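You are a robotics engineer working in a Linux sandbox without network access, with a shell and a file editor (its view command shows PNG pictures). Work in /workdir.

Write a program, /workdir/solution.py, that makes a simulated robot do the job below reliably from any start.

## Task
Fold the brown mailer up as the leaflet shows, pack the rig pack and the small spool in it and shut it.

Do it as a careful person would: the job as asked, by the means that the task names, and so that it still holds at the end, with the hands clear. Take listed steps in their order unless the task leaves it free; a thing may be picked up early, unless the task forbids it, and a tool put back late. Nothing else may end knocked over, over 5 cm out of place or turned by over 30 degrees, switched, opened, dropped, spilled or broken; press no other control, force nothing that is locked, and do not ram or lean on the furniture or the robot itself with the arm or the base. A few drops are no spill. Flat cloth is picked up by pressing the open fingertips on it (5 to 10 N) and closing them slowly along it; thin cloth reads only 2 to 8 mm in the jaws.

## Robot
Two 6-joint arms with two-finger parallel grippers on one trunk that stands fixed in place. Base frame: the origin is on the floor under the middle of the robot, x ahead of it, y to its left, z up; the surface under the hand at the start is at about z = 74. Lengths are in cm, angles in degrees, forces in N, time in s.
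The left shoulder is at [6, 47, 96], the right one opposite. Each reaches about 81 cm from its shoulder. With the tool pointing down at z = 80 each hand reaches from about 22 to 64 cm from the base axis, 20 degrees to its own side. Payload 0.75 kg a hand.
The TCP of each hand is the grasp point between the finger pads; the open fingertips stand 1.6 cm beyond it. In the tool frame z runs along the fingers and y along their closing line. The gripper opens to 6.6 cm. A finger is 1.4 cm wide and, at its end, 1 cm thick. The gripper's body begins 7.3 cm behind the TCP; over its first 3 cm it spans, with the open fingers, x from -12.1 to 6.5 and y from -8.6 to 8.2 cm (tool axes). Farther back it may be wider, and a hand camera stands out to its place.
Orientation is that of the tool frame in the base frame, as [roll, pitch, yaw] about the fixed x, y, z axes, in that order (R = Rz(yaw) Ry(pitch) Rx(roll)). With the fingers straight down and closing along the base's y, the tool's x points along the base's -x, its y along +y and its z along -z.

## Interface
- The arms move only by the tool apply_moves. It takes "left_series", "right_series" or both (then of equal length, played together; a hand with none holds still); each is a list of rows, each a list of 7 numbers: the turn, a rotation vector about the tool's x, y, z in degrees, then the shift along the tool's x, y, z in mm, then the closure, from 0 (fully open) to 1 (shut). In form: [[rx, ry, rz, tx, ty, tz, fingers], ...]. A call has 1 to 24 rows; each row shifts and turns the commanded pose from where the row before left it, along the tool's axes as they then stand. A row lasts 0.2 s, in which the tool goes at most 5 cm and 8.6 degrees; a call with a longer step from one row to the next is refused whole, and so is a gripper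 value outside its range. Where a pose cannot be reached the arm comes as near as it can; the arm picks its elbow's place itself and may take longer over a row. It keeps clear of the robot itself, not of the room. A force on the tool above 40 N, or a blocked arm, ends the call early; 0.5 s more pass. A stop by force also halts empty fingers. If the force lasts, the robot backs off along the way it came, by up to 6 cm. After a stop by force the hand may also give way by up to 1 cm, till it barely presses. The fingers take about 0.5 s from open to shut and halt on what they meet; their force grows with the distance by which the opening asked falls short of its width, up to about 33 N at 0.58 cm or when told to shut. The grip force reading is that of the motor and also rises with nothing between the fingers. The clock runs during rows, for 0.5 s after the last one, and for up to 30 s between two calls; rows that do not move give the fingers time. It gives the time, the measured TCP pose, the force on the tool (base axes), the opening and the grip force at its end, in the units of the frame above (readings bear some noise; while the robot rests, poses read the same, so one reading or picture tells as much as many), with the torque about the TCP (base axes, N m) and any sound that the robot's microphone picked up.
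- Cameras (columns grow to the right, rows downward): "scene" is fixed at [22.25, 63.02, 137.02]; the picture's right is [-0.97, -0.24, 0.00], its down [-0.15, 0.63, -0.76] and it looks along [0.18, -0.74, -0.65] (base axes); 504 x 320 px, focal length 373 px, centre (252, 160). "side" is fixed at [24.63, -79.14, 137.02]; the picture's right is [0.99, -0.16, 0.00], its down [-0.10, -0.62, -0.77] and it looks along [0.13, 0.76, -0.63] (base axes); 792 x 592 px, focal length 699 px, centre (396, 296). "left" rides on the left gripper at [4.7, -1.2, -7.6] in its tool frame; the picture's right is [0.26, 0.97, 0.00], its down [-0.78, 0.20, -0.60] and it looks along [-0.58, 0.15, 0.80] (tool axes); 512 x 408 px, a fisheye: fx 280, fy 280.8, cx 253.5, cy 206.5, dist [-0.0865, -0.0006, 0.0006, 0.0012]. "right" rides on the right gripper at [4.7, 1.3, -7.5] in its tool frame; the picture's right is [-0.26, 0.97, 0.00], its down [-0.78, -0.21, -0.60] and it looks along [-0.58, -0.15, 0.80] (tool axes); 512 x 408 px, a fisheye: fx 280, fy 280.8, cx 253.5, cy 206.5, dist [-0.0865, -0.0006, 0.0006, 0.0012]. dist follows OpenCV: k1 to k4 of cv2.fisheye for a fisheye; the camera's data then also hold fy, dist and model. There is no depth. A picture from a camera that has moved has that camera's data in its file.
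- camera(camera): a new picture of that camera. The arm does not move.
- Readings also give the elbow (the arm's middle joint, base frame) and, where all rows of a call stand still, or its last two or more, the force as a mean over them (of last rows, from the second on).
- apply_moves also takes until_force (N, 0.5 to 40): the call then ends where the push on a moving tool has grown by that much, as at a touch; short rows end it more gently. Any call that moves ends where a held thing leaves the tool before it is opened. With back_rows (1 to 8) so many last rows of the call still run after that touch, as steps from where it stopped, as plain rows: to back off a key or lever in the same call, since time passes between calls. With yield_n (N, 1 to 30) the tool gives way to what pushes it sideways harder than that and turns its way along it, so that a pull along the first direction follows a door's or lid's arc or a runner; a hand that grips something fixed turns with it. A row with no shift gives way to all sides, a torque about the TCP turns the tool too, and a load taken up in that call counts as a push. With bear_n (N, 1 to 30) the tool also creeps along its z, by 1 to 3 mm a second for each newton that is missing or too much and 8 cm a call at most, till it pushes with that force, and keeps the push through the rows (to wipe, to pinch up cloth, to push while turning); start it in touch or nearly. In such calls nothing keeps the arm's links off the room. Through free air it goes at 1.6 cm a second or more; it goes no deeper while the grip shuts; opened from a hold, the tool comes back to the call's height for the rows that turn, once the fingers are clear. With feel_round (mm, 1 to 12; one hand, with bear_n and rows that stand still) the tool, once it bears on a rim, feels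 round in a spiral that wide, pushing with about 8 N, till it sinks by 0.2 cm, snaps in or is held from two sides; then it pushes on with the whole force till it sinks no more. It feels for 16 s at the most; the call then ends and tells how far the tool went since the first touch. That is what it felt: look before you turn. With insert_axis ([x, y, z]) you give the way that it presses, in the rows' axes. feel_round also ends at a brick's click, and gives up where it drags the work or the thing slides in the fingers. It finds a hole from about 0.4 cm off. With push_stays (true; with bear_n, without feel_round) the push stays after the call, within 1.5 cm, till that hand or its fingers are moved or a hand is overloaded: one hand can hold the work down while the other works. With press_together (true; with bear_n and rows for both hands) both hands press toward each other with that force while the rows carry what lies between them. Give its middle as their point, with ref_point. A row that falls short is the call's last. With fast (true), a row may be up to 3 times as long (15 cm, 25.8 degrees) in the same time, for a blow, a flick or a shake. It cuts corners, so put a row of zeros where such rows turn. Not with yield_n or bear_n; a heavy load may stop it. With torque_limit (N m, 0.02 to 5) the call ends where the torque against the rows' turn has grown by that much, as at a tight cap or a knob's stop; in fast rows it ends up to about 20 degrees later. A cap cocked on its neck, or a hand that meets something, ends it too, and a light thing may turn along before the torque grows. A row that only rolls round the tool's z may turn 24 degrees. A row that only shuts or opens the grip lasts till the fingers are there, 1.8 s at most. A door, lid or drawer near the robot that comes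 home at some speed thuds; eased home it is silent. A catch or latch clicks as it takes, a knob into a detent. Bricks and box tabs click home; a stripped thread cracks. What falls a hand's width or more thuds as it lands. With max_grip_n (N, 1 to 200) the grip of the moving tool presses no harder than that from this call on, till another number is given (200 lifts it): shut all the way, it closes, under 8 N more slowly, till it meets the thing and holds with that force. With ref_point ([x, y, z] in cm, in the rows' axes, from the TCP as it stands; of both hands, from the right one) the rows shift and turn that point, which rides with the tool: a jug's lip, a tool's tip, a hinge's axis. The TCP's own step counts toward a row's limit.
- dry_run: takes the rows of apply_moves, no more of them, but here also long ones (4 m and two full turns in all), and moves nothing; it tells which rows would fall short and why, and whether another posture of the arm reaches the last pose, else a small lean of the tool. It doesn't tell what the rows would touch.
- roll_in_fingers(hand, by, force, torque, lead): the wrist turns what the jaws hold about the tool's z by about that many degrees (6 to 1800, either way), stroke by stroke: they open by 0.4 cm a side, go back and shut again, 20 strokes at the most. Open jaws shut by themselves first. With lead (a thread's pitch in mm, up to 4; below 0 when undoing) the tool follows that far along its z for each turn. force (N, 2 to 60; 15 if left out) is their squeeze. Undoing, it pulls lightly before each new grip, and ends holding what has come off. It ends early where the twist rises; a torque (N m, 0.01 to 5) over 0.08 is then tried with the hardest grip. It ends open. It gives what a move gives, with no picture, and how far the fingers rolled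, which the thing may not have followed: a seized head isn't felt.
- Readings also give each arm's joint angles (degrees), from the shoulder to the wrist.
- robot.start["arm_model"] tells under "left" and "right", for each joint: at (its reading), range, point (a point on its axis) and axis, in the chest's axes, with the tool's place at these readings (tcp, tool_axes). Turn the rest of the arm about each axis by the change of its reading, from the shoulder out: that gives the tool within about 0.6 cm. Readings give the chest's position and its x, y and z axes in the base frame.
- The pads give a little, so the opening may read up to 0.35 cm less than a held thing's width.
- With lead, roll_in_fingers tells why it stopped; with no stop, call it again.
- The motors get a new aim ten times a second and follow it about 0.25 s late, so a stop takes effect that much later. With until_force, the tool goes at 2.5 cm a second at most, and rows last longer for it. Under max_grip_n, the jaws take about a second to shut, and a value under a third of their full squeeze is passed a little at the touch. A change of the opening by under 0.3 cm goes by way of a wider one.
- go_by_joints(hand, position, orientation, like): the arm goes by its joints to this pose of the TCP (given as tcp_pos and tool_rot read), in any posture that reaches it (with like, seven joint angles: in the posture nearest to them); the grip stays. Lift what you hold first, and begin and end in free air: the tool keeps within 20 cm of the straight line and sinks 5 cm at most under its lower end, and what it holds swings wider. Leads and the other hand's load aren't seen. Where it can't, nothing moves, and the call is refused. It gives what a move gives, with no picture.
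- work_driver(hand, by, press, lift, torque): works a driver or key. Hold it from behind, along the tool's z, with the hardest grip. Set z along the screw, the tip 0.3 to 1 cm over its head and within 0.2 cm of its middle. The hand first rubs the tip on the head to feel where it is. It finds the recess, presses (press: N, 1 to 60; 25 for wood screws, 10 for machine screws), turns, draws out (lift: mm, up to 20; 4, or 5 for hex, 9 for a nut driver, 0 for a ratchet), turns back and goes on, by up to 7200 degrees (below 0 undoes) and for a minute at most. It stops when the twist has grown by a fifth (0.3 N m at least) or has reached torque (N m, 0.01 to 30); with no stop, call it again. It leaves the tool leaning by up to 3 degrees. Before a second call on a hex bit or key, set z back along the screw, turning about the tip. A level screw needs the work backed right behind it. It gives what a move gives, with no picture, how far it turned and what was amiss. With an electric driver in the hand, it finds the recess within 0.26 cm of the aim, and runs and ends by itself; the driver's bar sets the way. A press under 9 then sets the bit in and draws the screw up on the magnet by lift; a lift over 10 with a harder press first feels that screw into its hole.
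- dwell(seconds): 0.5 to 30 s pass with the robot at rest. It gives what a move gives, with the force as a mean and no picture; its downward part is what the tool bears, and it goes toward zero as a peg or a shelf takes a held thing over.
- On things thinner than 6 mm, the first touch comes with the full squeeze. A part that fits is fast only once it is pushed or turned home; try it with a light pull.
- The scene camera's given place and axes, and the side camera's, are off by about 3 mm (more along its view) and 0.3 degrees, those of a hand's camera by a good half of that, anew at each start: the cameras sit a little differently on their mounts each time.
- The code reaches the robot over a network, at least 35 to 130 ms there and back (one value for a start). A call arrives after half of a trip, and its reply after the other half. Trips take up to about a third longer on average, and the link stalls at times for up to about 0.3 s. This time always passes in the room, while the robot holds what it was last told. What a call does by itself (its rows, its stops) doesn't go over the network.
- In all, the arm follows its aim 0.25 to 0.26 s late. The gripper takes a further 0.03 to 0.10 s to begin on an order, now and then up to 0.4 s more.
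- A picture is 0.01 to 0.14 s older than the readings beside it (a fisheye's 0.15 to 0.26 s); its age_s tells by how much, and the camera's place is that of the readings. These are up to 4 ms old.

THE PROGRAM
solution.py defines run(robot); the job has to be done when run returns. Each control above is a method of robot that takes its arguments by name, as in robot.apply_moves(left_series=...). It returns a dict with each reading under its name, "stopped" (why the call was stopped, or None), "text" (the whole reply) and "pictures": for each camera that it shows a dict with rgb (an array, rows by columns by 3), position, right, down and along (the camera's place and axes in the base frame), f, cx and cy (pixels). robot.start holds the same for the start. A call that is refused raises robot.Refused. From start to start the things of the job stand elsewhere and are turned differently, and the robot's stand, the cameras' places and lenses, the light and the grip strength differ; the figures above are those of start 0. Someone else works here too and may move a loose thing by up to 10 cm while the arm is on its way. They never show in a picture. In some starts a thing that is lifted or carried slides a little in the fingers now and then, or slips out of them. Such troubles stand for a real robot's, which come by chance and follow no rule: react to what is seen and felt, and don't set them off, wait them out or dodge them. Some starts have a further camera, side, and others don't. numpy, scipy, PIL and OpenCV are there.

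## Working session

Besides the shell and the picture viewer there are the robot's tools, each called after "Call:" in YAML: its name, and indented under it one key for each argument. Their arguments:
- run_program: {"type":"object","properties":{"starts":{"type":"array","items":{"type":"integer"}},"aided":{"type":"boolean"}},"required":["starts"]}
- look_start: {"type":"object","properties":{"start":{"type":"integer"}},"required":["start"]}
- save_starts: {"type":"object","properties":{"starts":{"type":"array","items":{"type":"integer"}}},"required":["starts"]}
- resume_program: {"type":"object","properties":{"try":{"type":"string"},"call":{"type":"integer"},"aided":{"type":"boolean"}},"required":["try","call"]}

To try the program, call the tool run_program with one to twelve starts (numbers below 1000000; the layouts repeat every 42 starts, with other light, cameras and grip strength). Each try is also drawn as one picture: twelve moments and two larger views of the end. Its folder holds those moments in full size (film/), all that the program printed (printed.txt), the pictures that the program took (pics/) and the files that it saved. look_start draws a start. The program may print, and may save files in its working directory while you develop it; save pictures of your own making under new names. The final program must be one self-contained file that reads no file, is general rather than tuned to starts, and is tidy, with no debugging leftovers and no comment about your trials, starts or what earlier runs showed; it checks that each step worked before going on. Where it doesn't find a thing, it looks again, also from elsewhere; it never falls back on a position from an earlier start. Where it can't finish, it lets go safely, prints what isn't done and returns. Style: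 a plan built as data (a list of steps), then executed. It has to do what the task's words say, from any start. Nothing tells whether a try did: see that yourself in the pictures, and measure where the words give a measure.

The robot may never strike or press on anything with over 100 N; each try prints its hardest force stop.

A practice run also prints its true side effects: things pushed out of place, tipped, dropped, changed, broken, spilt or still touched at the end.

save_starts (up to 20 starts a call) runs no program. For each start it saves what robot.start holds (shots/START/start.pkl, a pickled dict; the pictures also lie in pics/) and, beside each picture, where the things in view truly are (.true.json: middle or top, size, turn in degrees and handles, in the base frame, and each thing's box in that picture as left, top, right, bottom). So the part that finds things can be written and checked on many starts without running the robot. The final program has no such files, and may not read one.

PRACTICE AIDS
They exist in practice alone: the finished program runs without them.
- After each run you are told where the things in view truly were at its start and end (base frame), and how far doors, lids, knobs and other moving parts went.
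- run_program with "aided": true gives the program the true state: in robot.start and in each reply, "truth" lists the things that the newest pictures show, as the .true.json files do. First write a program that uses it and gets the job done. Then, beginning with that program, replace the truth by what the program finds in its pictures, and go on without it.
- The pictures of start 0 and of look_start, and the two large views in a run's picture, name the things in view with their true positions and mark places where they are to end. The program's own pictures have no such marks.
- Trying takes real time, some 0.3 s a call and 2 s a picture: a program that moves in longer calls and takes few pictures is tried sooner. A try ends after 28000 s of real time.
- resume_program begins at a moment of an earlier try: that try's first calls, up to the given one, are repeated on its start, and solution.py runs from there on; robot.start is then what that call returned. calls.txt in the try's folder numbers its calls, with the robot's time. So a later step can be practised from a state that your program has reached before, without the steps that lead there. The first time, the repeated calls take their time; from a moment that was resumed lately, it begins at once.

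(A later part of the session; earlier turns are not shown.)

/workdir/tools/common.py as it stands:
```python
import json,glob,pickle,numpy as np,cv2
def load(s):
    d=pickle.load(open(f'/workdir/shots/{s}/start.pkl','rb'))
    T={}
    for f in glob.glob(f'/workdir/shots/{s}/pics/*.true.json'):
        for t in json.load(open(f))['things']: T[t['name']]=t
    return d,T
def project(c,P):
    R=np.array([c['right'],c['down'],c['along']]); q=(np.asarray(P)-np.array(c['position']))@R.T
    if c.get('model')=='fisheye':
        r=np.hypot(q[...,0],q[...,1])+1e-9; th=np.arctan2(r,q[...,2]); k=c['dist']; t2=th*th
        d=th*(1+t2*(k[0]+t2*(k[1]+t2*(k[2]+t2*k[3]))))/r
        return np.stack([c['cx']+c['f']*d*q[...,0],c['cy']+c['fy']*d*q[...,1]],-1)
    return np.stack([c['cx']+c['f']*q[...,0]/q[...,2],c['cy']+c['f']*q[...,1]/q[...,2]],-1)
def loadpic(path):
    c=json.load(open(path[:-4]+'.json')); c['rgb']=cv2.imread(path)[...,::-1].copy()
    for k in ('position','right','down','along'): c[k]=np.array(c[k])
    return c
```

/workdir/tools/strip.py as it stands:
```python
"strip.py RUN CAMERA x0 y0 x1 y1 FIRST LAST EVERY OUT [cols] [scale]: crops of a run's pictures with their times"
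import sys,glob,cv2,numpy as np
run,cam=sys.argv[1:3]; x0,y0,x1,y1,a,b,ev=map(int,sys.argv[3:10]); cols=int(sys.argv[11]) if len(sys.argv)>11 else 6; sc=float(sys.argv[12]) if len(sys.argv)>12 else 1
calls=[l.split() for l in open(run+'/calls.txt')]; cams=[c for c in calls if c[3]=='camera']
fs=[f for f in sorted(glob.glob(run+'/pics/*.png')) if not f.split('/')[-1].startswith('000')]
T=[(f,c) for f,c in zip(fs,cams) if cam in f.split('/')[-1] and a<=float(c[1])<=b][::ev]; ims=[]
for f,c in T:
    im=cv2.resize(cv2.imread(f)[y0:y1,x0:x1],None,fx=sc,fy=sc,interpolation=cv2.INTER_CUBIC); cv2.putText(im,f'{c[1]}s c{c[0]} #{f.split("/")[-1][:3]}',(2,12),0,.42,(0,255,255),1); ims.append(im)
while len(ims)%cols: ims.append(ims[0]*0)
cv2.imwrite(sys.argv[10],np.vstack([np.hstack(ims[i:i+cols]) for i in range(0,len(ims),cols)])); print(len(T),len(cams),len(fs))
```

View /workdir/view/a.png

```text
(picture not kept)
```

```bash
cd /workdir; sed -n 1960,2293p mailer.py
```

```text
    def pack(self, item):
        self.park(self.left)
        place = self.find_item(item)
        if not self.box.contains(place[:3]):
            (self.draw_nearer if lies_too_far(item, place) else self.fetch)(item, place)
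            place = self.find_item(item)
        if self.box.contains(place[:3]):
            self.packed.add(item.name)

    def draw_nearer(self, item, place):
        key = self.approach(self.right, partial(hook_ways, item, place), ranked((42, 45, 48, 51), (90, 270)), ['boards'], 1)
        place = self.spot(item)
        if place is None:
            raise Stuck(f'the {item.name} is not where it was')
        self.go(self.right, *hook_ways(item, place, *key)[0])

    def fetch(self, item, place):
        """Pick an item up and lay it in the mailer."""
        arm, slot = self.right, item.slot
        plan = lambda *key: pack_ways(self.box, item, place, slot, *key)
        for _ in range(4):
            keys = ranked((20, 28), range(0, 360, 20) if item.round else (place[3], place[3] + 180), (270, 90),
                          (0, 8, -8, 15, -15, 21, -21, 27, -27, 33, -33, 38, -38))
            keys = {key: cost + max(abs(key[-1]) - 21, 0) / 50 for key, cost in keys.items()}
            gate, grasp, *key = self.approach(arm, plan, keys, ['boards'], 1)
            before, place = place, self.spot(item)
            if place is None:
                raise Stuck(f'the {item.name} is not where it was')
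            twist = 0 if item.round else wrap(2 * (place[3] - grasp)) / 2
            if length(place[:2] - before[:2]) < 1.5 and abs(twist) < 10:
                break
        else:
            raise Stuck(f'the {item.name} does not stay in its place')
        key = gate, grasp + twist, *key
        place = self.grasp(item, place, plan(*key)[0][0].R)
        self.fetched.add(item.name)
        self.go(arm, *[replace(way, gap=0) for way in plan(*key)[1]])
        self.look()
        slot -= self.off_middle(item) @ self.box.R[:, 0]
        _, _, enter, leave = plan(*key)
        self.go(arm, *[replace(way, gap=0) for way in enter])
        self.go(arm, *leave)

    def grasp(self, item, place, R):
        """Stop just over an item, shift the open jaws till the hand's camera sees it between them, and take it."""
        arm, trim = self.right, NOTHING
        for _ in range(3):
            self.go(arm, Way(place[:3] - held_middle(R) - 3.2 * R[:, 2] + trim, R, OPEN, step=1.5), free=True)
            seen, tips = item.spot(self.eyes.view('right'), place[2] - THICK / 2), arm.pose(arm.q)[0]
            if seen is not None and length(seen[:2] - place[:2]) > 2:
                raise Stuck(f'the {item.name} is not where it was')
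            place, trim = place if seen is None else seen, (arm.pose(arm.want)[0] - tips) @ R[:, 1] * R[:, 1]
            if abs((place[:3] - tips) @ R[:, 1]) < .17:
                break
        self.go(arm, Way(place[:3] - held_middle(R) + trim, step=1))
        if (arm.pose(arm.q)[0] - arm.pose(arm.want)[0])[2] > .85:
            raise Stuck(f'a finger has come down on the {item.name}')
        self.go(arm, Way(gap=0, rows=4))
        if abs(arm.width - item.width) > .6:
            raise Stuck(f'the hand missed the {item.name}')
        return place

    def off_middle(self, item):
        """How far an item sits from its proper place in the right hand."""
        p, R = self.right.pose(self.right.q)
        middle = p + held_middle(R)
        seen = item.spot(self.eyes.view('right'), middle[2] - THICK / 2)
        return NOTHING if seen is None or length(seen[:3] - middle) > 2.5 else seen[:3] - middle

    def hold_lid(self):
        """The left hand pinches the lid across the flat wing, sets it upright and slides the mailer to its last place."""
        self.park(self.right)
        there = self.station(SHUTTING, self.box.folded(lid=0))
        route = lambda box: [box.folded(lid=0, wingL=0), box.folded(lid=0, wingL=0).moved(there)]
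        keys = [(180 - slope, 7.3 / cosd(slope)) for slope in (4, 10, 18)]
        self.pinch(self.left, 'lid', (-5.3, 17.8), keys, route, slack=3, but=['wingL', 'tuck'])
        self.maybe(dict(lid=-45))
        self.lead(self.left, *route(self.box))
        self.look()

    def hold_down(self):
        """Where that wing is already folded, the left hand presses the left wall down instead."""
        def plan(tilt, spin):
            R = self.box.tool(180, tilt, spin)
            p = self.box.at(-8.2, -3.8, 6.1 + lowest(R))
            return [[Way(p + 2 * EZ - 3 * self.box.R[:, 0], R, 0), Way(p + .8 * EZ), Way(p, push=-16 * EZ, rows=3)]]
        self.park(self.right)
        _, (ways,) = self.begin(self.left, plan, ranked((22, 30, 40), (90, 270, 0, 180)), ['wingL'])
        self.go(self.left, *ways)
        self.grips[self.left] = Grip('strip', None, 0, 5)

    def clasp_lid(self):
        """The right hand folds its wing on to the lid and takes the lid over by it. A lid that has been shut before is bent back."""
        def plan(*key):
            leaning = [on_wing(self.box.folded(lid=lid), 'R', *key, angle) for lid, angle in ((0, 178), (LEAN, 178), (LEAN, 100))]
            return wing_ways(self.box, 'R', *key, 178)[0], leaning
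        arm = self.right
        key, (over, _) = self.begin(arm, plan, ranked((14, 18, 8, 23), (1, -1)), ['wingR', 'lid', 'tuck'])
        self.maybe(wingR=(0, 105))
        self.go(arm, *over, Way(gap=0, rows=3), sliding=True)
        self.go(arm, Way(gap=.4, rows=3), Way(gap=0, rows=3), sliding=True)
        pose = lambda box: attrgetter('p', 'R')(on_wing(box, 'R', *key, 178, 0))
        self.grips[arm] = Grip('wing', pose, after=dict(wingR=102), leave=lambda box: wing_ways(box, 'R', *key, 178)[1])
        if not .45 < arm.width < 1.3:
            raise Stuck('the right wing got away')
        self.box, self.others = self.box.folded(wingR=174), []
        if self.box['lid'] > LEAN:
            self.lead(arm, self.box.folded(lid=-12), bearing=3)
            self.wait(2)
        self.let_go(self.left)
        self.set_lid(self.shutting(2)[0])

    def shutting(self, lid):
        """States in which the lid may be shut, the best first."""
        there = self.station(SHUTTING, self.box.folded(lid=0))
        return [self.box.moved(there + [0, *shift]).folded(lid=lid, **LEVEL) for shift in
                ((0, 0), (0, 5), (2, 0), (2, 5), (0, -4), (0, 10), (-2, 8), (4, 5))]

    def set_lid(self, state):
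        """The right hand takes the mailer to a state by its lid, and keeps it down on the table."""
        self.lead(self.right, state, push=5, bearing=2)
        self.look()

    def fold_wing(self):
        top = 162 + 5 * self.attempt
        self.push(self.left, 'wingL', lambda *key: wing_ways(self.box, 'L', *key, top), product((10, 4, 18), (1, -1)), 3, 93,
                  but=['lid', 'tuck'])

    def curl_tuck(self):
        """The left hand folds the tuck flap and takes the lid over by its corner."""
        plan = lambda *key: (curl_ways(self.box, *key), *shut_ways(self.box, *key))
        move = self.left, plan, ranked((12, 9, 15, 6), (90,), cost=.05), ['tuck', 'lid', 'wingR']
        self.set_lid(self.suited(*move, self.shutting(LEAN)))
        key, (curl, _, _) = self.begin(*move)
        self.maybe(dict(lid=33, tuck=2), tuck=(0, 66))
        self.go(self.left, *curl, sliding=True)
        self.grips[self.left] = Grip('corner', None, OPEN, 6, dict(tuck=60), key=key)
        self.box = self.box.folded(tuck=108)
        self.let_go(self.right)
        self.look()
        if self.box['tuck'] < 72:       # its edge may be lost against the background, but its face would show
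            standing = self.box.folded(tuck=max(self.box['tuck'], 35))
            face = np.array([standing.on('tuck', x, y) for x, y in product(np.arange(-6, 6.1, 1.5), range(23, 27))])
            if self.eyes.view('left').no_card_at(face) > .3:
                self.box = self.box.folded(tuck=100)

    def prop(self):
        """The right hand stands behind the mailer, which would slide away as the corner is squeezed."""
        plan = lambda *key: prop_ways(self.box, *key)
        room, _, key, _, _ = self.choose(self.right, plan, ranked((0, 1.5, 3, 5), (18, 25), (50, 60, 70), SPINS, cost=.15), ['back'], 1)
        if room > -.4:
            _, (ways,) = self.begin(self.right, plan, [key], ['back'], 1)
            self.go(self.right, *ways)
            self.grips[self.right] = Grip('prop', None, 0, 6)

    def tuck_in(self):
        """The left hand shuts the lid, with the tuck flap inside the front wall."""
        shut, leave = shut_ways(self.box, *self.grips.pop(self.left).key)
        self.maybe(*(dict(lid=lid, tuck=64) for lid in (0, 15, 32, 49)), dict(lid=49, tuck=36), dict(lid=73, tuck=100))
        self.box = self.box.folded(lid=88, tuck=90)
        self.go(self.left, *shut, squeeze=8, sliding=True)
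        self.wait(4)
        self.go(self.left, *leave, sliding=True)
        self.park(self.right)
        self.look()

    def press_lid(self):
        def plan(spin):
            p, R = self.box.at(0, -3.3, 6.25), self.box.tool(0, 0, spin)
            return [[Way(p + 6 * EZ, R, 0), Way(p + 2.4 * EZ), Way(p, step=.5), Way(push=-(12 + 5 * self.attempt) * EZ, rows=5),
                     Way(rows=3), Way(p + .4 * EZ, push=NOTHING, rows=2), Way(p + 8 * EZ)]]
        _, (ways,) = self.begin(self.left, plan, product((0, 90, 180, 270)), ['lid', 'tuck'])
        self.box = self.box.folded(lid=90, tuck=90)
        self.maybe(dict(lid=49, tuck=68), lid=(62, 90))
        self.go(self.left, *ways[:-2])
        self.wait(4)
        self.go(self.left, *ways[-2:])
        self.presses += 1
        self.look()

# ---------------------------------------------------------------- the plan

@dataclass
class Step:
    """What to do, how to tell that it is done, and how often to try."""
    act: callable
    done: callable
    args: tuple = ()
    tries: int = 2
    needed: bool = True

    def __str__(self):
        words = [self.act.__name__] + [getattr(arg, 'name', arg) for arg in self.args[:1]]
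        return ' '.join(words).replace('_', ' ')


@dataclass
class Stage:
    """Steps that are begun again from the first when one of them fails. The last one is the stage's aim."""
    name: str
    steps: list
    rounds: int = 3


def past(name, angle):
    return lambda job: (job.box[name] - angle) * np.sign(angle) >= 0


def either(*tests):
    return lambda job: any(test(job) for test in tests)


def holding(*names):
    return lambda job: any(map(job.holds, names))


def touching_at(*names):
    return lambda job: any(grip.name in names for grip in job.grips.values())


def near(station, within):
    return lambda job: job.box.apart(job.box.moved(station(job))) < within


def folded_in(ear):
    """The ear stands well in, a little less so after some tries, or the side flap already lies over it."""
    return Step(Job.fold_ear, either(lambda job: job.box[ear] > 84 - 5 * max(job.attempt, 1), past('outer' + ear[-1], 30)),
                (ear,), 3)


def front_is_up(job):
    """High enough to be pushed over. Each stroke slides the blank away, which leaves the hand room to get in lower."""
    return job.box['front'] > (21 if not near(Job.folding, 4)(job) else 32 if job.round else 27)


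def has_corner(job):
    return touching_at('corner')(job) and job.box['tuck'] > 72


def made_fast(side):
    return [Step(Job.latch_again, lambda job: side in job.latched, (side,), 1, False),
            Step(Job.seat, lambda job: side in job.seated, (side,))]


TUCKED = past('lid', 62)
PLAN = [
    Stage('finding the blank', [Step(Job.survey, lambda job: job.table is not None, tries=4)], 1),
    Stage('raising an ear as a handle', [
        Step(Job.drag, near(Job.folding, 6), tries=4, needed=False),
        Step(Job.ratchet, past('back_earL', 36), ('back_earL', 7.6), 6)]),
    Stage('folding the front wall up', [
        Step(Job.carry, near(Job.folding, 3)),
        Step(Job.ratchet, past('front', 11), ('front', 3), 4),
        Step(Job.ratchet, front_is_up, ('front', 3), 3, False),
        Step(Job.crease_front, past('front', 78), tries=1)], 6),
    Stage('folding the back wall up', [
        Step(Job.carry, near(Job.folding, 3)),
        Step(Job.raise_back, past('back', 55))]),
    Stage('closing the left side', [
        Step(Job.raise_back, either(near(Job.boxing, 6), past('back_earL', 30)), tries=1, needed=False),
        Step(Job.hold_back, holding('back')),
        Step(Job.recline, past('lid', -38)),
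        *map(folded_in, ('back_earL', 'front_earL', 'back_earL')),
        Step(Job.right_front, past('front', 84)),
        Step(Job.close_left, past('outerL', 82), tries=1),
        *made_fast('L')]),
    Stage('closing the right side', [
        Step(Job.tip_up, either(holding('wall'), past('outerR', 82))),
        *map(folded_in, ('back_earR', 'front_earR', 'back_earR')),
        Step(Job.close_right, past('outerR', 82), tries=1),
        *made_fast('R')]),
    *[Stage('packing the ' + item.name, [Step(Job.pack, lambda job, name=item.name: name in job.packed, (item,))], 4)
      for item in (PACK, SPOOL)],
    Stage('folding the wings and the tuck flap in and shutting the lid', [
        Step(Job.hold_lid, either(past('wingL', 40), holding('lid', 'wing'))),
        Step(Job.hold_down, either(touching_at('lid', 'strip', 'wing'), TUCKED)),
        Step(Job.clasp_lid, either(holding('wing'), TUCKED), tries=1),
        Step(Job.fold_wing, either(past('wingL', 84), TUCKED), tries=3),
        Step(Job.curl_tuck, either(has_corner, TUCKED), tries=1),
        Step(Job.prop, either(touching_at('prop'), TUCKED), tries=1, needed=False),
        Step(Job.tuck_in, TUCKED, tries=1),
        Step(Job.press_lid, lambda job: job.presses and job.box['lid'] > max(90 - 5 * job.presses, 78))], 5),
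]


def recover(job, why):
    print(f'Trying again: {why}.')
    for arm in sorted((job.left, job.right), key=lambda arm: arm in job.grips):
        try:
            job.back_off(arm)
        except (Stuck, job.rig.robot.Refused):
            job.grips.pop(arm, None)
    try:
        job.find_again()
    except (Stuck, job.rig.robot.Refused) as why:
        print(f'Still {why}.')


def take(job, step):
    """Try a step till it is done."""
    for job.attempt in range(step.tries):
        if step.done(job):
            break
        held = bool(job.grips)
        print(f'{job.rig.time:.0f} s: {step}')
        try:
            step.act(job, *step.args)
        except (Stuck, job.rig.robot.Refused) as why:
            recover(job, why)
            if held:
                return False
    return step.done(job) or not step.needed


def complete(job, stage):
    for job.round in range(stage.rounds):
        if stage.steps[-1].done(job) or all(take(job, step) for step in stage.steps):
            return True
    return False


def run(robot):
    job = Job(robot)
    for index, stage in enumerate(PLAN):
        if not complete(job, stage):
            print('Not done: ' + ', '.join(later.name for later in PLAN[index:]) + '.')
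            break
    for arm in sorted((job.left, job.right), key=lambda arm: arm in job.grips):
        for _ in range(2):
            try:
                job.park(arm)
            except (Stuck, robot.Refused) as why:
                recover(job, why)
```

```bash
cd /workdir; python tools/strip.py runs/099_start136 right 0 0 512 408 425 600 1 view/a.png 4 .9;  python tools/strip.py runs/099_start136 side 0 0 792 592 425 600 1 view/b.png 4 .6; cat tools/replay.py tools/relook.py
```

```text
8 272 272
9 272 272
"offline looks at the pictures of an unaided run"
import sys,glob,os,pickle; sys.path[:0]=['/workdir','/workdir/tools']
from harness import *
from common import load,loadpic
from looks import draw,tile,sheet
class Rb: pass
class Replay:
    def __init__(s,run):
        s.run=run=f'/workdir/runs/{run}'; d,T=load(int(run.split('start')[1])); rb=Rb(); rb.start=d; s.job=j=Job(rb)
        F=sorted(f for f in glob.glob(run+'/pics/*.png') if not os.path.basename(f).startswith('000'))
        s.pics=dict(zip([int(l.split()[0]) for l in open(run+'/calls.txt') if l.split()[-1]=='camera'],F)); s.mount={}
        for n,a in j.rig.arms.items():
            p,R=a.read_pose; c=d['pictures'][n]; s.mount[n]=R.T@(np.array(c['position'])-p),R.T@np.array([c[k] for k in('right','down','along')]).T
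        it=iter(s.pics); j.rig.picture=lambda name:s.picture(next(it)); j.park=lambda a:None; j.travel=lambda *a:None; j.attempt=0; j.survey()
    def picture(s,call):
        f=s.pics[call]; c=loadpic(f); n=f[:-4].split('_')[-1]
        if n in s.mount:
            t,M=s.mount[n]; R=Rotation.from_matrix(np.array([c[k] for k in('right','down','along')]).T@M.T).as_matrix(); a=s.job.rig.arms[n]
            q=joints_for(n,c['position']-R@t,R)
            if q is not None: a.q=a.want=q
        return c
    def views(s,call,widths={}):
        calls=[]
        while call in s.pics: calls.append(call); call+=1
        P=[(s.pics[c][:-4].split('_')[-1],s.picture(c)) for c in calls]; out=[]
        for n,w in widths.items(): s.job.rig.arms[n].width=w
        for n,p in P: v=s.job.eyes.view(n,p); v.name,v.raw=n,p['rgb']; out.append(v)
        return out
fmt=lambda b:str(b.pose)+' '+' '.join(f'{short(k)}={v:.0f}' for k,v in b.angles.items() if abs(v)>.5)
import sys; sys.path[:0]=['/workdir','/workdir/tools']
from looks import *
np.set_printoptions(precision=1,suppress=True,linewidth=200)
rows=[]
for spec in sys.argv[1:]:
    run,L=load_look(spec); V=views(run,L); states=[Box(*s) for s in L['states']]; true=Box(*L['true']) if L['true'] else None
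    
    e=Eyes.__new__(Eyes); f=e.track(states,V,L['doubt'],list(HINGES))
    fmt=lambda b:str(b.pose)+' '+' '.join(f'{short(k)}={v:.0f}' for k,v in b.angles.items() if abs(v)>.5)
    print(spec,L['step'],[v.name for v in V]); print(' exp ',fmt(states[0])); print(' others',[{short(k):round(v) for k,v in s.angles.items() if v!=states[0][k]} for s in states[1:]]); print(' doubt',{short(k):v for k,v in L['doubt'].items() if v!=3})
    print(' fit ',fmt(f.box),'score %.0f'%f.score,f.right,f.wrong)
    if true:
        print(' true',fmt(true)); g=e.best_of([true],V,L['doubt']); print(' from true',fmt(g.box),'score %.0f'%g.score,g.right,g.wrong,[v.edges(g.box,.45).tally() for v in V])
    rows.append([tile(v,draw(v,f.box),f.box.at(0,0,4),360) for v in V])
sheet(rows)
```

View /workdir/view/a.png

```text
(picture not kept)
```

```bash
cd /workdir; sed -n 1,470p mailer.py
```

```text
"""Folds the brown mailer, packs the rig pack and the small spool in it and shuts it.

The job is the list PLAN at the end of this file. Lengths are in cm, angles in degrees,
forces in N. The mailer's own frame has X along its long side, Y toward the lid and Z up,
with the origin on the table under the middle of its base.
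"""
import math
import re
from contextlib import suppress
from dataclasses import dataclass, field, replace
from functools import cached_property, partial
from itertools import product
from operator import attrgetter

import cv2
import numpy as np
from scipy import ndimage
from scipy.optimize import least_squares
from scipy.spatial import cKDTree
from scipy.spatial.transform import Rotation

EX, EY, EZ = np.eye(3)
NOTHING = np.zeros(3)
TABLE = 74.0
ROWS = 24       # in one call


class Stuck(Exception):
    """A move could not be made, or did not do what it should."""


# ---------------------------------------------------------------- geometry

def sind(angle):
    return math.sin(math.radians(angle))


def cosd(angle):
    return math.cos(math.radians(angle))


def wrap(angle):
    return (angle + 180) % 360 - 180


def length(v):
    return np.sqrt(np.square(v).sum(-1))


def unit(v):
    return v / (length(v)[..., None] + 1e-12)


def heading(azimuth):
    return np.array([cosd(azimuth), sind(azimuth), 0])


def turn(vector):
    """The rotation matrix of a rotation vector."""
    angle = math.hypot(*vector) + 1e-12
    x, y, z = (float(part) / angle for part in vector)
    s, c = sind(angle), cosd(angle)
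    k = 1 - c
    return np.array([[c + k * x * x, k * x * y - s * z, k * x * z + s * y],
                     [k * x * y + s * z, c + k * y * y, k * y * z - s * x],
                     [k * x * z - s * y, k * y * z + s * x, c + k * z * z]])


def turn_of(R):
    return Rotation.from_matrix(R).as_rotvec(degrees=True)


def cross(a, b):
    return np.array([a[1] * b[2] - a[2] * b[1], a[2] * b[0] - a[0] * b[2], a[0] * b[1] - a[1] * b[0]])


def frame(z, y):
    return np.array([cross(y, z), y, z]).T


def hand_axes(azimuth, tilt, spin, lean=0):
    """Fingers down and closing along spin, then tilted so that the wrist moves toward
    azimuth; lean turns the hand about its closing line and raises its wide side."""
    return turn(heading(azimuth + 90) * tilt) @ frame(-EZ, heading(spin)) @ turn(-EY * lean)


# ---------------------------------------------------------------- the arms

SHOULDER = {'left': np.array([6., 47, 96]), 'right': np.array([6., -47, 96])}
MIRROR = {'left': -1, 'right': 1}
UPPER_ARM, FOREARM, HAND, TIP, OPEN = np.array([5.955, 0, 30]), 30., 19.97, 1.6, 6.6
TOOL = np.array([[0, 0, 1.], [0, 1, 0], [-1, 0, 0]])
LOWEST = np.array([-175, -104, 2, -175, -105, -175.])
HIGHEST = np.array([175, 70, 178, 175, 126, 175.])
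STIFFNESS = np.array([2.6, 4.4, 5.5, .9, 1.7, .5])


def chain(hand, q):
    """The axis of each joint, a point on each axis, and the tool's axes."""
    s = MIRROR[hand]
    waist = turn(EZ * s * q[0])
    fore = waist @ turn(EY * (q[1] + q[2] - 90))
    rolled = fore @ turn(EX * s * q[3])
    R = rolled @ turn(EY * q[4]) @ turn(EX * s * q[5]) @ TOOL
    shoulder = SHOULDER[hand]
    elbow = shoulder + waist @ turn(EY * q[1]) @ UPPER_ARM
    wrist = elbow + FOREARM * fore[:, 0]
    axes = [s * EZ, waist[:, 1], waist[:, 1], s * fore[:, 0], rolled[:, 1], s * R[:, 2]]
    return np.array(axes), np.array([shoulder, shoulder, elbow, wrist, wrist, wrist]), R


def tool_pose(hand, q):
    _, points, R = chain(hand, q)
    return points[3] + HAND * R[:, 2], R


def flipped(q):
    """The other wrist posture for the same tool pose."""
    return np.array([q[0], q[1], q[2], wrap(q[3] + 180), -q[4], wrap(q[5] + 180)])


def joints_for(hand, p, R, near=None):
    s, upper, crank = MIRROR[hand], math.hypot(*UPPER_ARM), math.atan2(UPPER_ARM[0], UPPER_ARM[2])
    x, y, z = (p - HAND * R[:, 2] - SHOULDER[hand]).tolist()
    far = math.hypot(x, y, z)
    if not 5 < far < upper + FOREARM - .04:
        return None
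    waist = math.degrees(math.atan2(y, x))
    rise = math.asin(z / far) + math.acos((upper**2 + far**2 - FOREARM**2) / (2 * upper * far))
    shoulder = 90 - math.degrees(crank + rise)
    elbow = 180 + math.degrees(crank - math.acos((upper**2 + FOREARM**2 - far**2) / (2 * upper * FOREARM)))
    M = (turn((0, 0, waist)) @ turn((0, shoulder + elbow - 90, 0))).T @ R @ TOOL.T
    wrist = s * math.atan2(M[1, 0], -M[2, 0]), math.acos(min(1, max(-1, M[0, 0]))), s * math.atan2(M[0, 1], M[0, 2])
    q = np.array([s * waist, shoulder, elbow, *map(math.degrees, wrist)])
    if near is None:
        return q
    return near + min(wrap(q - near), wrap(flipped(q) - near), key=lambda d: abs(d).sum())


def leeway(postures):
    """Degrees left to a joint's limit, a stretched elbow or a straight wrist."""
    Q = np.atleast_2d(postures)
    return min((Q - LOWEST).min(), (HIGHEST - Q).min(), Q[:, 2].min() - 18, abs(Q[:, 4]).min() - 10) - 2


@dataclass
class Way:
    """A pose of the fingertips to go through. What is left out stays as it was."""
    p: np.ndarray = None
    R: np.ndarray = None
    gap: float = None
    push: np.ndarray = None
    rows: int = 1
    step: float = 3.
    box: 'Box' = None       # the mailer as it will be by then
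    touch: float = 6.5      # so much of the fingers may touch it
    shun: tuple = ()        # but not these panels


class Arm:
    """One arm: what it reads, what it was told, and how it strays from both."""
    DOUBT = np.array([2, 1, 1, 4, 4, 4, .7, .7, .7, .18, .18, .18])

    def __init__(self, name, reply):
        self.name = name
        self.errors = np.zeros(12)          # of the joints, the shoulder's place and the camera's
        self.read(reply)
        self.aim, self.want = self.read_pose, self.q
        self.gap, self.push, self.squeeze = OPEN, NOTHING, 200
        self.adrift = False                 # after a stop the commanded pose is only roughly known
        self.last_way = np.zeros(6)         # the direction in which each joint last moved
        self.extra_lag, self.samples = np.zeros((2, 6)), np.ones((2, 6))

    def read(self, reply):
        angles = Rotation.from_euler('xyz', reply[self.name + '_tool_rot'], degrees=True)
        self.read_pose = np.array(reply[self.name + '_tcp_pos']), angles.as_matrix()
        self.width = reply[self.name + '_grip_width']
        self.force = np.array(reply[self.name + '_ft_force'])
        self.q = np.delete(reply[self.name + '_joint angles'], 2)
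        finer = joints_for(self.name, *self.read_pose, self.q)
        if finer is not None and abs(finer - self.q).max() < .3:
            self.q = finer

    def pose(self, q, errors=None):
        """The true fingertip place and tool axes at the read joint angles q."""
        errors = self.errors if errors is None else errors
        p, R = tool_pose(self.name, q + errors[:6])
        return p + errors[6:9] + TIP * R[:, 2], R

    def posture(self, p, R, near=None):
        near = None if near is None else near + self.errors[:6]
        q = joints_for(self.name, p - self.errors[6:9] - TIP * R[:, 2], R, near)
        return None if q is None else q - self.errors[:6]

    def reaches(self, p, R):
        q = self.posture(p, R, self.want)
        return q is not None and leeway(q) > -.8

    def higher(self, q, rise):
        """The same wrist angles with the wrist higher, drawn in where the arm would be stretched."""
        _, points, R = chain(self.name, q)
        wrist = points[3] - points[0]
        if rise == 0 or wrist[2] > 34:
            return q
        wrist[2] = min(wrist[2] + rise, 34)
        wrist[:2] *= min(1, np.sqrt(57**2 - wrist[2]**2) / length(wrist[:2]))
        return np.r_[joints_for(self.name, wrist + points[0] + HAND * R[:, 2], R)[:3], q[3:]]

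    def filled(self, ways):
        last = Way(*self.pose(self.want), self.gap, self.push)
        for way in ways:
            kept = {key: getattr(last, key) for key in ('p', 'R', 'gap', 'push') if getattr(way, key) is None}
            last = replace(way, **kept)
            yield last

    def path(self, ways, swing=6.):
        """Rows of (joint angles, opening, push) along straight lines through the ways."""
        (p, R), q, push, rows = self.pose(self.want), self.want, self.push, []
        for way in self.filled(ways):
            vector = turn_of(R.T @ way.R)
            n = int(np.ceil(max(way.rows, length(way.p - p) / way.step, length(vector) / swing) - 1e-6))
            for part in np.arange(1, n + 1) / n:
                q = self.posture(p + (way.p - p) * part, R @ turn(vector * part), q)
                if q is None or (q < LOWEST + 1).any() or (q > HIGHEST - 1).any():
                    raise Stuck(f'the {self.name} arm does not reach')
                rows.append((q, way.gap, push + (way.push - push) * part))
            p, R, push = way.p, way.R, way.push
        return rows

    def commands(self, path):
        """Joint commands that make up for the soft joints' sag and friction and give the push."""
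        at, way, out = self.q, self.last_way, []
        for q, _, push in path:
            moves = abs(q - at) > .08
            way, at = np.where(moves, np.sign(q - at), way), np.where(moves, q, at)
            axes, points, R = chain(self.name, q)
            torque = lambda place, force: (axes * np.cross(place - points, force)).sum(1) / 100
            masses = [(1, .79, points[1] + .69 * (points[2] - points[1])),
                      (2, .74, points[2] + .62 * (points[3] - points[2])), (5, .75, points[3] + R @ [-.5, 0, 8.5])]
            weight = sum(torque(place, -9.81 * kg * EZ) * (np.arange(6) <= link) for link, kg, place in masses)
            sag = np.array([0, .15, .35, 0, 0, 0]) + weight * [0, .17, 0, .7, .5, 0]
            friction = np.array([.17, .55 + .08 * abs(weight[1]), .45, .22, .22, .22])
            lead = way * max(0, 1 - length(push) / 8)
            lag = sag - lead * friction + self.extra_lag[0] * (1 + lead) / 2 + self.extra_lag[1] * (1 - lead) / 2
            out.append((q - lag + torque(points[3] + HAND * R[:, 2], push) / STIFFNESS, way))
        return out

    def learn(self, before):
        """After a move through free air: note how far each joint stayed behind."""
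        miss = self.q - self.want
        for j in np.flatnonzero(((self.want - before) * self.last_way > .4) & (abs(miss) < 2)):
            side = int(self.last_way[j] < 0)
            self.samples[side, j] += 1
            self.extra_lag[side, j] += miss[j] * max(.25, 1 / self.samples[side, j])


class Rig:
    """Turns paths into calls of the robot."""

    def __init__(self, robot):
        self.robot = robot
        self.arms = {name: Arm(name, robot.start) for name in SHOULDER}
        self.clicks, self.time = 0, robot.start['time']

    def listen(self, reply):
        self.time = reply.get('time', self.time)
        self.clicks += len(re.findall('heard.*click', reply['text']))
        return reply

    def take(self, reply):
        for arm in self.arms.values():
            arm.read(reply)
        return self.listen(reply)

    def picture(self, camera):
        return self.listen(self.robot.camera(camera=camera))['pictures'][camera]

    def wait(self, seconds):
        self.take(self.robot.dwell(seconds=seconds))

    def jump(self, arm, q, slips=0):
        """Go by the joints; this also makes the commanded pose known again after a stop.
        So many times card may slide between the fingers on the way."""
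        p, R = tool_pose(arm.name, q)
        angles = Rotation.from_matrix(R).as_euler('xyz', degrees=True)
        reply = self.take(self.robot.go_by_joints(hand=arm.name, position=p.tolist(), orientation=angles.tolist(),
                                                  like=np.insert(q, 2, 0).tolist()))
        arm.aim, arm.want, arm.last_way, arm.push, arm.adrift = (p, R), q, np.zeros(6), NOTHING, False
        if slips and 'left the tool' in (reply['stopped'] or ''):
            self.jump(arm, q, slips - 1)
        elif reply['stopped'] or abs(arm.q - q).max() > 12:
            self.give_up(reply['stopped'] or 'the arm took another posture')

    def give_up(self, why):
        for arm in self.arms.values():
            arm.aim, arm.want, arm.push, arm.adrift = arm.read_pose, arm.q, NOTHING, True
        raise Stuck(why)

    def play(self, paths, squeeze=200, free=False, sliding=False):
        """Play the arms' paths together. With sliding, card may slip from between the fingers."""
        count = max(map(len, paths.values()))
        paths = {arm: path + path[-1:] * (count - len(path)) for arm, path in paths.items()}
        commands = {arm: arm.commands(path) for arm, path in paths.items()}
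        rows, marks = self.rows(paths, commands)
        for first in range(0, len(marks), ROWS):
            series = {arm.name + '_series': rows[arm][first:first + ROWS] for arm in paths}
            limit = {'max_grip_n': squeeze} if any(arm.squeeze != squeeze for arm in paths) else {}
            reply = self.take(self.robot.apply_moves(**series, **limit))
            stopped = reply['stopped'] or ('out of reach' in reply['text'] and 'a row fell short')
            row = re.search(r'row (\d+)', reply['text']) if stopped else None
            i, aims = marks[min(first + (int(row[1]) if row else ROWS), len(marks)) - 1]
            slid = stopped and sliding and 'left the tool' in stopped
            for arm, path in paths.items():
                arm.squeeze = squeeze
                if slid:
                    self.jump(arm, commands[arm][i][0], 3)
                else:
                    arm.aim = aims[arm]
                (arm.want, arm.gap, arm.push), arm.last_way = path[i], commands[arm][i][1]
            if slid:
                eased = {arm: [(arm.want, arm.gap + .3, arm.push)] + path[i + 1:] for arm, path in paths.items()}
                return self.play(eased, squeeze, free, sliding)
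            if stopped:
                self.give_up(stopped)
        for arm, path in paths.items() if free else ():
            arm.adrift |= length(arm.pose(arm.q)[0] - arm.pose(arm.want)[0]) > 1.3
            if count > 4 and not arm.adrift:
                arm.learn(path[-4][0])

    @staticmethod
    def rows(paths, commands):
        """The robot's rows, and for each the index in the paths and the commanded poses after it."""
        rows, marks, aims = {arm: [] for arm in paths}, [], {arm: arm.aim for arm in paths}
        for i in range(len(next(iter(paths.values())))):
            goals = {arm: tool_pose(arm.name, commands[arm][i][0]) for arm in paths}
            size = max(max(length(p - aims[arm][0]) / 4.9, length(turn_of(aims[arm][1].T @ R)) / 8.5)
                       for arm, (p, R) in goals.items())
            for left in range(int(size) + 1, 0, -1):
                for arm, (p, R) in list(aims.items()):
                    vector, shift = turn_of(R.T @ goals[arm][1]) / left, (goals[arm][0] - p) / left
                    closure = np.clip(1 - paths[arm][i][1] / OPEN, 0, 1)
                    rows[arm].append(np.r_[vector, R.T @ shift * 10, closure].tolist())
                    aims[arm] = p + shift, R @ turn(vector)
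                marks.append((i, dict(aims)))
        return rows, marks

    def go(self, arm, *ways, **how):
        self.play({arm: arm.path(ways)}, **how)

    def bear(self, arm, force):
        """Add what the joints' friction took from a downward push. Gives the push that is now asked."""
        missing = min(force - arm.force[2], 11)
        if missing > 1:
            self.go(arm, Way(push=arm.push - missing * EZ, rows=2))
        return -arm.push[2]


# ---------------------------------------------------------------- shapes

SIDE = {'L': -1, 'R': 1}
CARD = .3
LEVEL = dict(lift=0., tip=0., rock=0.)


def mirrored(points):
    return [(-x, y) for x, y in points[::-1]]


def blank():
    """The outline of each panel in the flat blank, and the hinges as (parent, point, way out)."""
    halves = {'base': [(8.83, -5.15), (8.83, 5.15)], 'front': [(8.5, -10.95), (8.5, -5.15)],
              'back': [(8.5, 5.15), (8.5, 10.95)], 'lid': [(7.68, 10.95), (7.68, 20.96)],
              'tuck': [(7.3, 20.96), (7.3, 24), (7, 25.1), (6.2, 25.9), (5.1, 26.2)]}
    outlines = {name: half + mirrored(half) for name, half in halves.items()}
    hinges = {'front': ('base', (0, -5.15), (0, -1)), 'back': ('base', (0, 5.15), (0, 1)),
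              'lid': ('back', (0, 10.95), (0, 1)), 'tuck': ('lid', (0, 20.96), (0, 1))}
    ear = [(8.5, 5.5), (13.1, 5.5), (13.3, 6), (13.3, 9.2), (10.8, 10.65), (8.5, 10.8)]
    paired = {'back_ear': ('back', ear), 'front_ear': ('front', [(x, -y) for x, y in ear[::-1]]),
              'outer': ('base', [(8.83, -5.3), (14.62, -5.3), (14.62, 5.3), (8.83, 5.3)]),
              'top': ('outer{}', [(14.62, -4.95), (15.31, -4.95), (15.31, 4.95), (14.62, 4.95)]),
              'inner': ('top{}', [(15.31, -4.92), (20.95, -4.6), (20.95, 4.6), (15.31, 4.92)]),
              'wing': ('lid', [(7.68, 11.1), (9, 11.55), (10.3, 12.4), (11.5, 13.7), (12.7, 15.5), (12.7, 18.65),
                               (7.68, 20.4)])}
    for (name, (parent, points)), (side, sign) in product(paired.items(), SIDE.items()):
        outlines[name + side] = points if sign > 0 else mirrored(points)
        hinges[name + side] = parent.format(side), (sign * points[0][0], 0), (sign, 0)
    return {name: np.array(points, float) for name, points in outlines.items()}, hinges


OUTLINES, HINGES = blank()
PANELS = list(OUTLINES)


def borders():
    """For each panel the lines (nx, ny, -d) that bound it."""
    lines = np.zeros((len(PANELS), 10, 3), np.float32)
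    for row, points in zip(lines, OUTLINES.values()):
        out = unit(np.roll(points, -1, 0) - points)[:, ::-1] * [1, -1]
        row[:] = np.resize(np.c_[out, -(out * points).sum(1)], row.shape)
    return lines


BORDERS = borders()


def beyond(flat, panels=slice(None)):
    """How far points (panel, point, xy) lie outside their panels' outlines."""
    lines = BORDERS[panels]
    return (lines[..., :2] @ np.swapaxes(flat[..., :2], -1, -2) + lines[..., 2:]).max(-2)


class Box:
    """The mailer: its pose (x, y, yaw) and its hinge angles. Three more entries tell how it is
    held: lift, tip (raises the right end) and rock (raises the front)."""

    def __init__(self, pose, angles=()):
        self.pose = np.array(pose, float)
        self.angles = {**dict.fromkeys(HINGES, 0.), **LEVEL, **dict(angles)}
        tip, rock = self['tip'], self['rock']
        self.R = turn(EZ * self.pose[2]) @ turn([-rock, -tip, 0])
        self.origin = np.array([*self.pose[:2], TABLE + self['lift'] + 8.98 * abs(sind(tip)) + 5.3 * abs(sind(rock))])
        self.placed = {'base': (self.R, self.at(0, 0, CARD / 2))}

    def __getitem__(self, name):
        return self.angles[name]

    def at(self, x, y, z):
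        return self.R @ [x, y, z] + self.origin

    def folded(self, **angles):
        return Box(self.pose, {**self.angles, **angles})

    def moved(self, pose):
        return Box(pose, self.angles)

    def panel(self, name):
        """The rotation and shift that take the flat blank's points to this panel's place."""
        if name not in self.placed:
            parent, (x, y), (dx, dy) = HINGES[name]
            R, shift = self.panel(parent)
            folded = R @ turn([dy * self[name], -dx * self[name], 0])
            self.placed[name] = folded, shift + (R - folded) @ [x, y, 0]
        return self.placed[name]

    def on(self, name, x, y, z=0):
        R, shift = self.panel(name)
        return R @ [x, y, z] + shift

    @cached_property
    def frames(self):
        return tuple(np.array(column, np.float32) for column in zip(*map(self.panel, PANELS)))

    def rim(self):
        """Points along all panels' edges; the base's come first."""
        return np.vstack([np.linspace(points, np.roll(points, 1, 0), 4, endpoint=False).reshape(-1, 2)
                          @ self.panel(name)[0][:, :2].T + self.panel(name)[1] for name, points in OUTLINES.items()])

    def tool(self, *args):
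        return self.R @ hand_axes(*args)

    def pinch(self, name, at, azimuth, sign):
        """A hand that lies in a panel's plane and comes from an azimuth of the flat blank."""
        R = self.panel(name)[0]
        return self.on(name, *at), frame(-R @ heading(azimuth), sign * R[:, 2])

    def distance(self, points, but=()):
        chosen = [i for i, name in enumerate(PANELS) if name not in but]
        R, shift = (column[chosen] for column in self.frames)
        flat = (points.astype(np.float32) - shift[:, None]) @ R
        return np.hypot(np.maximum(beyond(flat, chosen), 0), np.maximum(abs(flat[..., 2]) - CARD / 2, 0)).min()
```

Call:
save_starts:
  starts: [136,129,138]

```text
shots/136: start.pkl, pics/000_scene.true.json, pics/000_right.true.json, pics/000_left.true.json, pics/000_side.true.json
shots/129: start.pkl, pics/000_scene.true.json, pics/000_right.true.json, pics/000_left.true.json, pics/000_side.true.json
shots/138: start.pkl, pics/000_scene.true.json, pics/000_right.true.json, pics/000_left.true.json, pics/000_side.true.json
```

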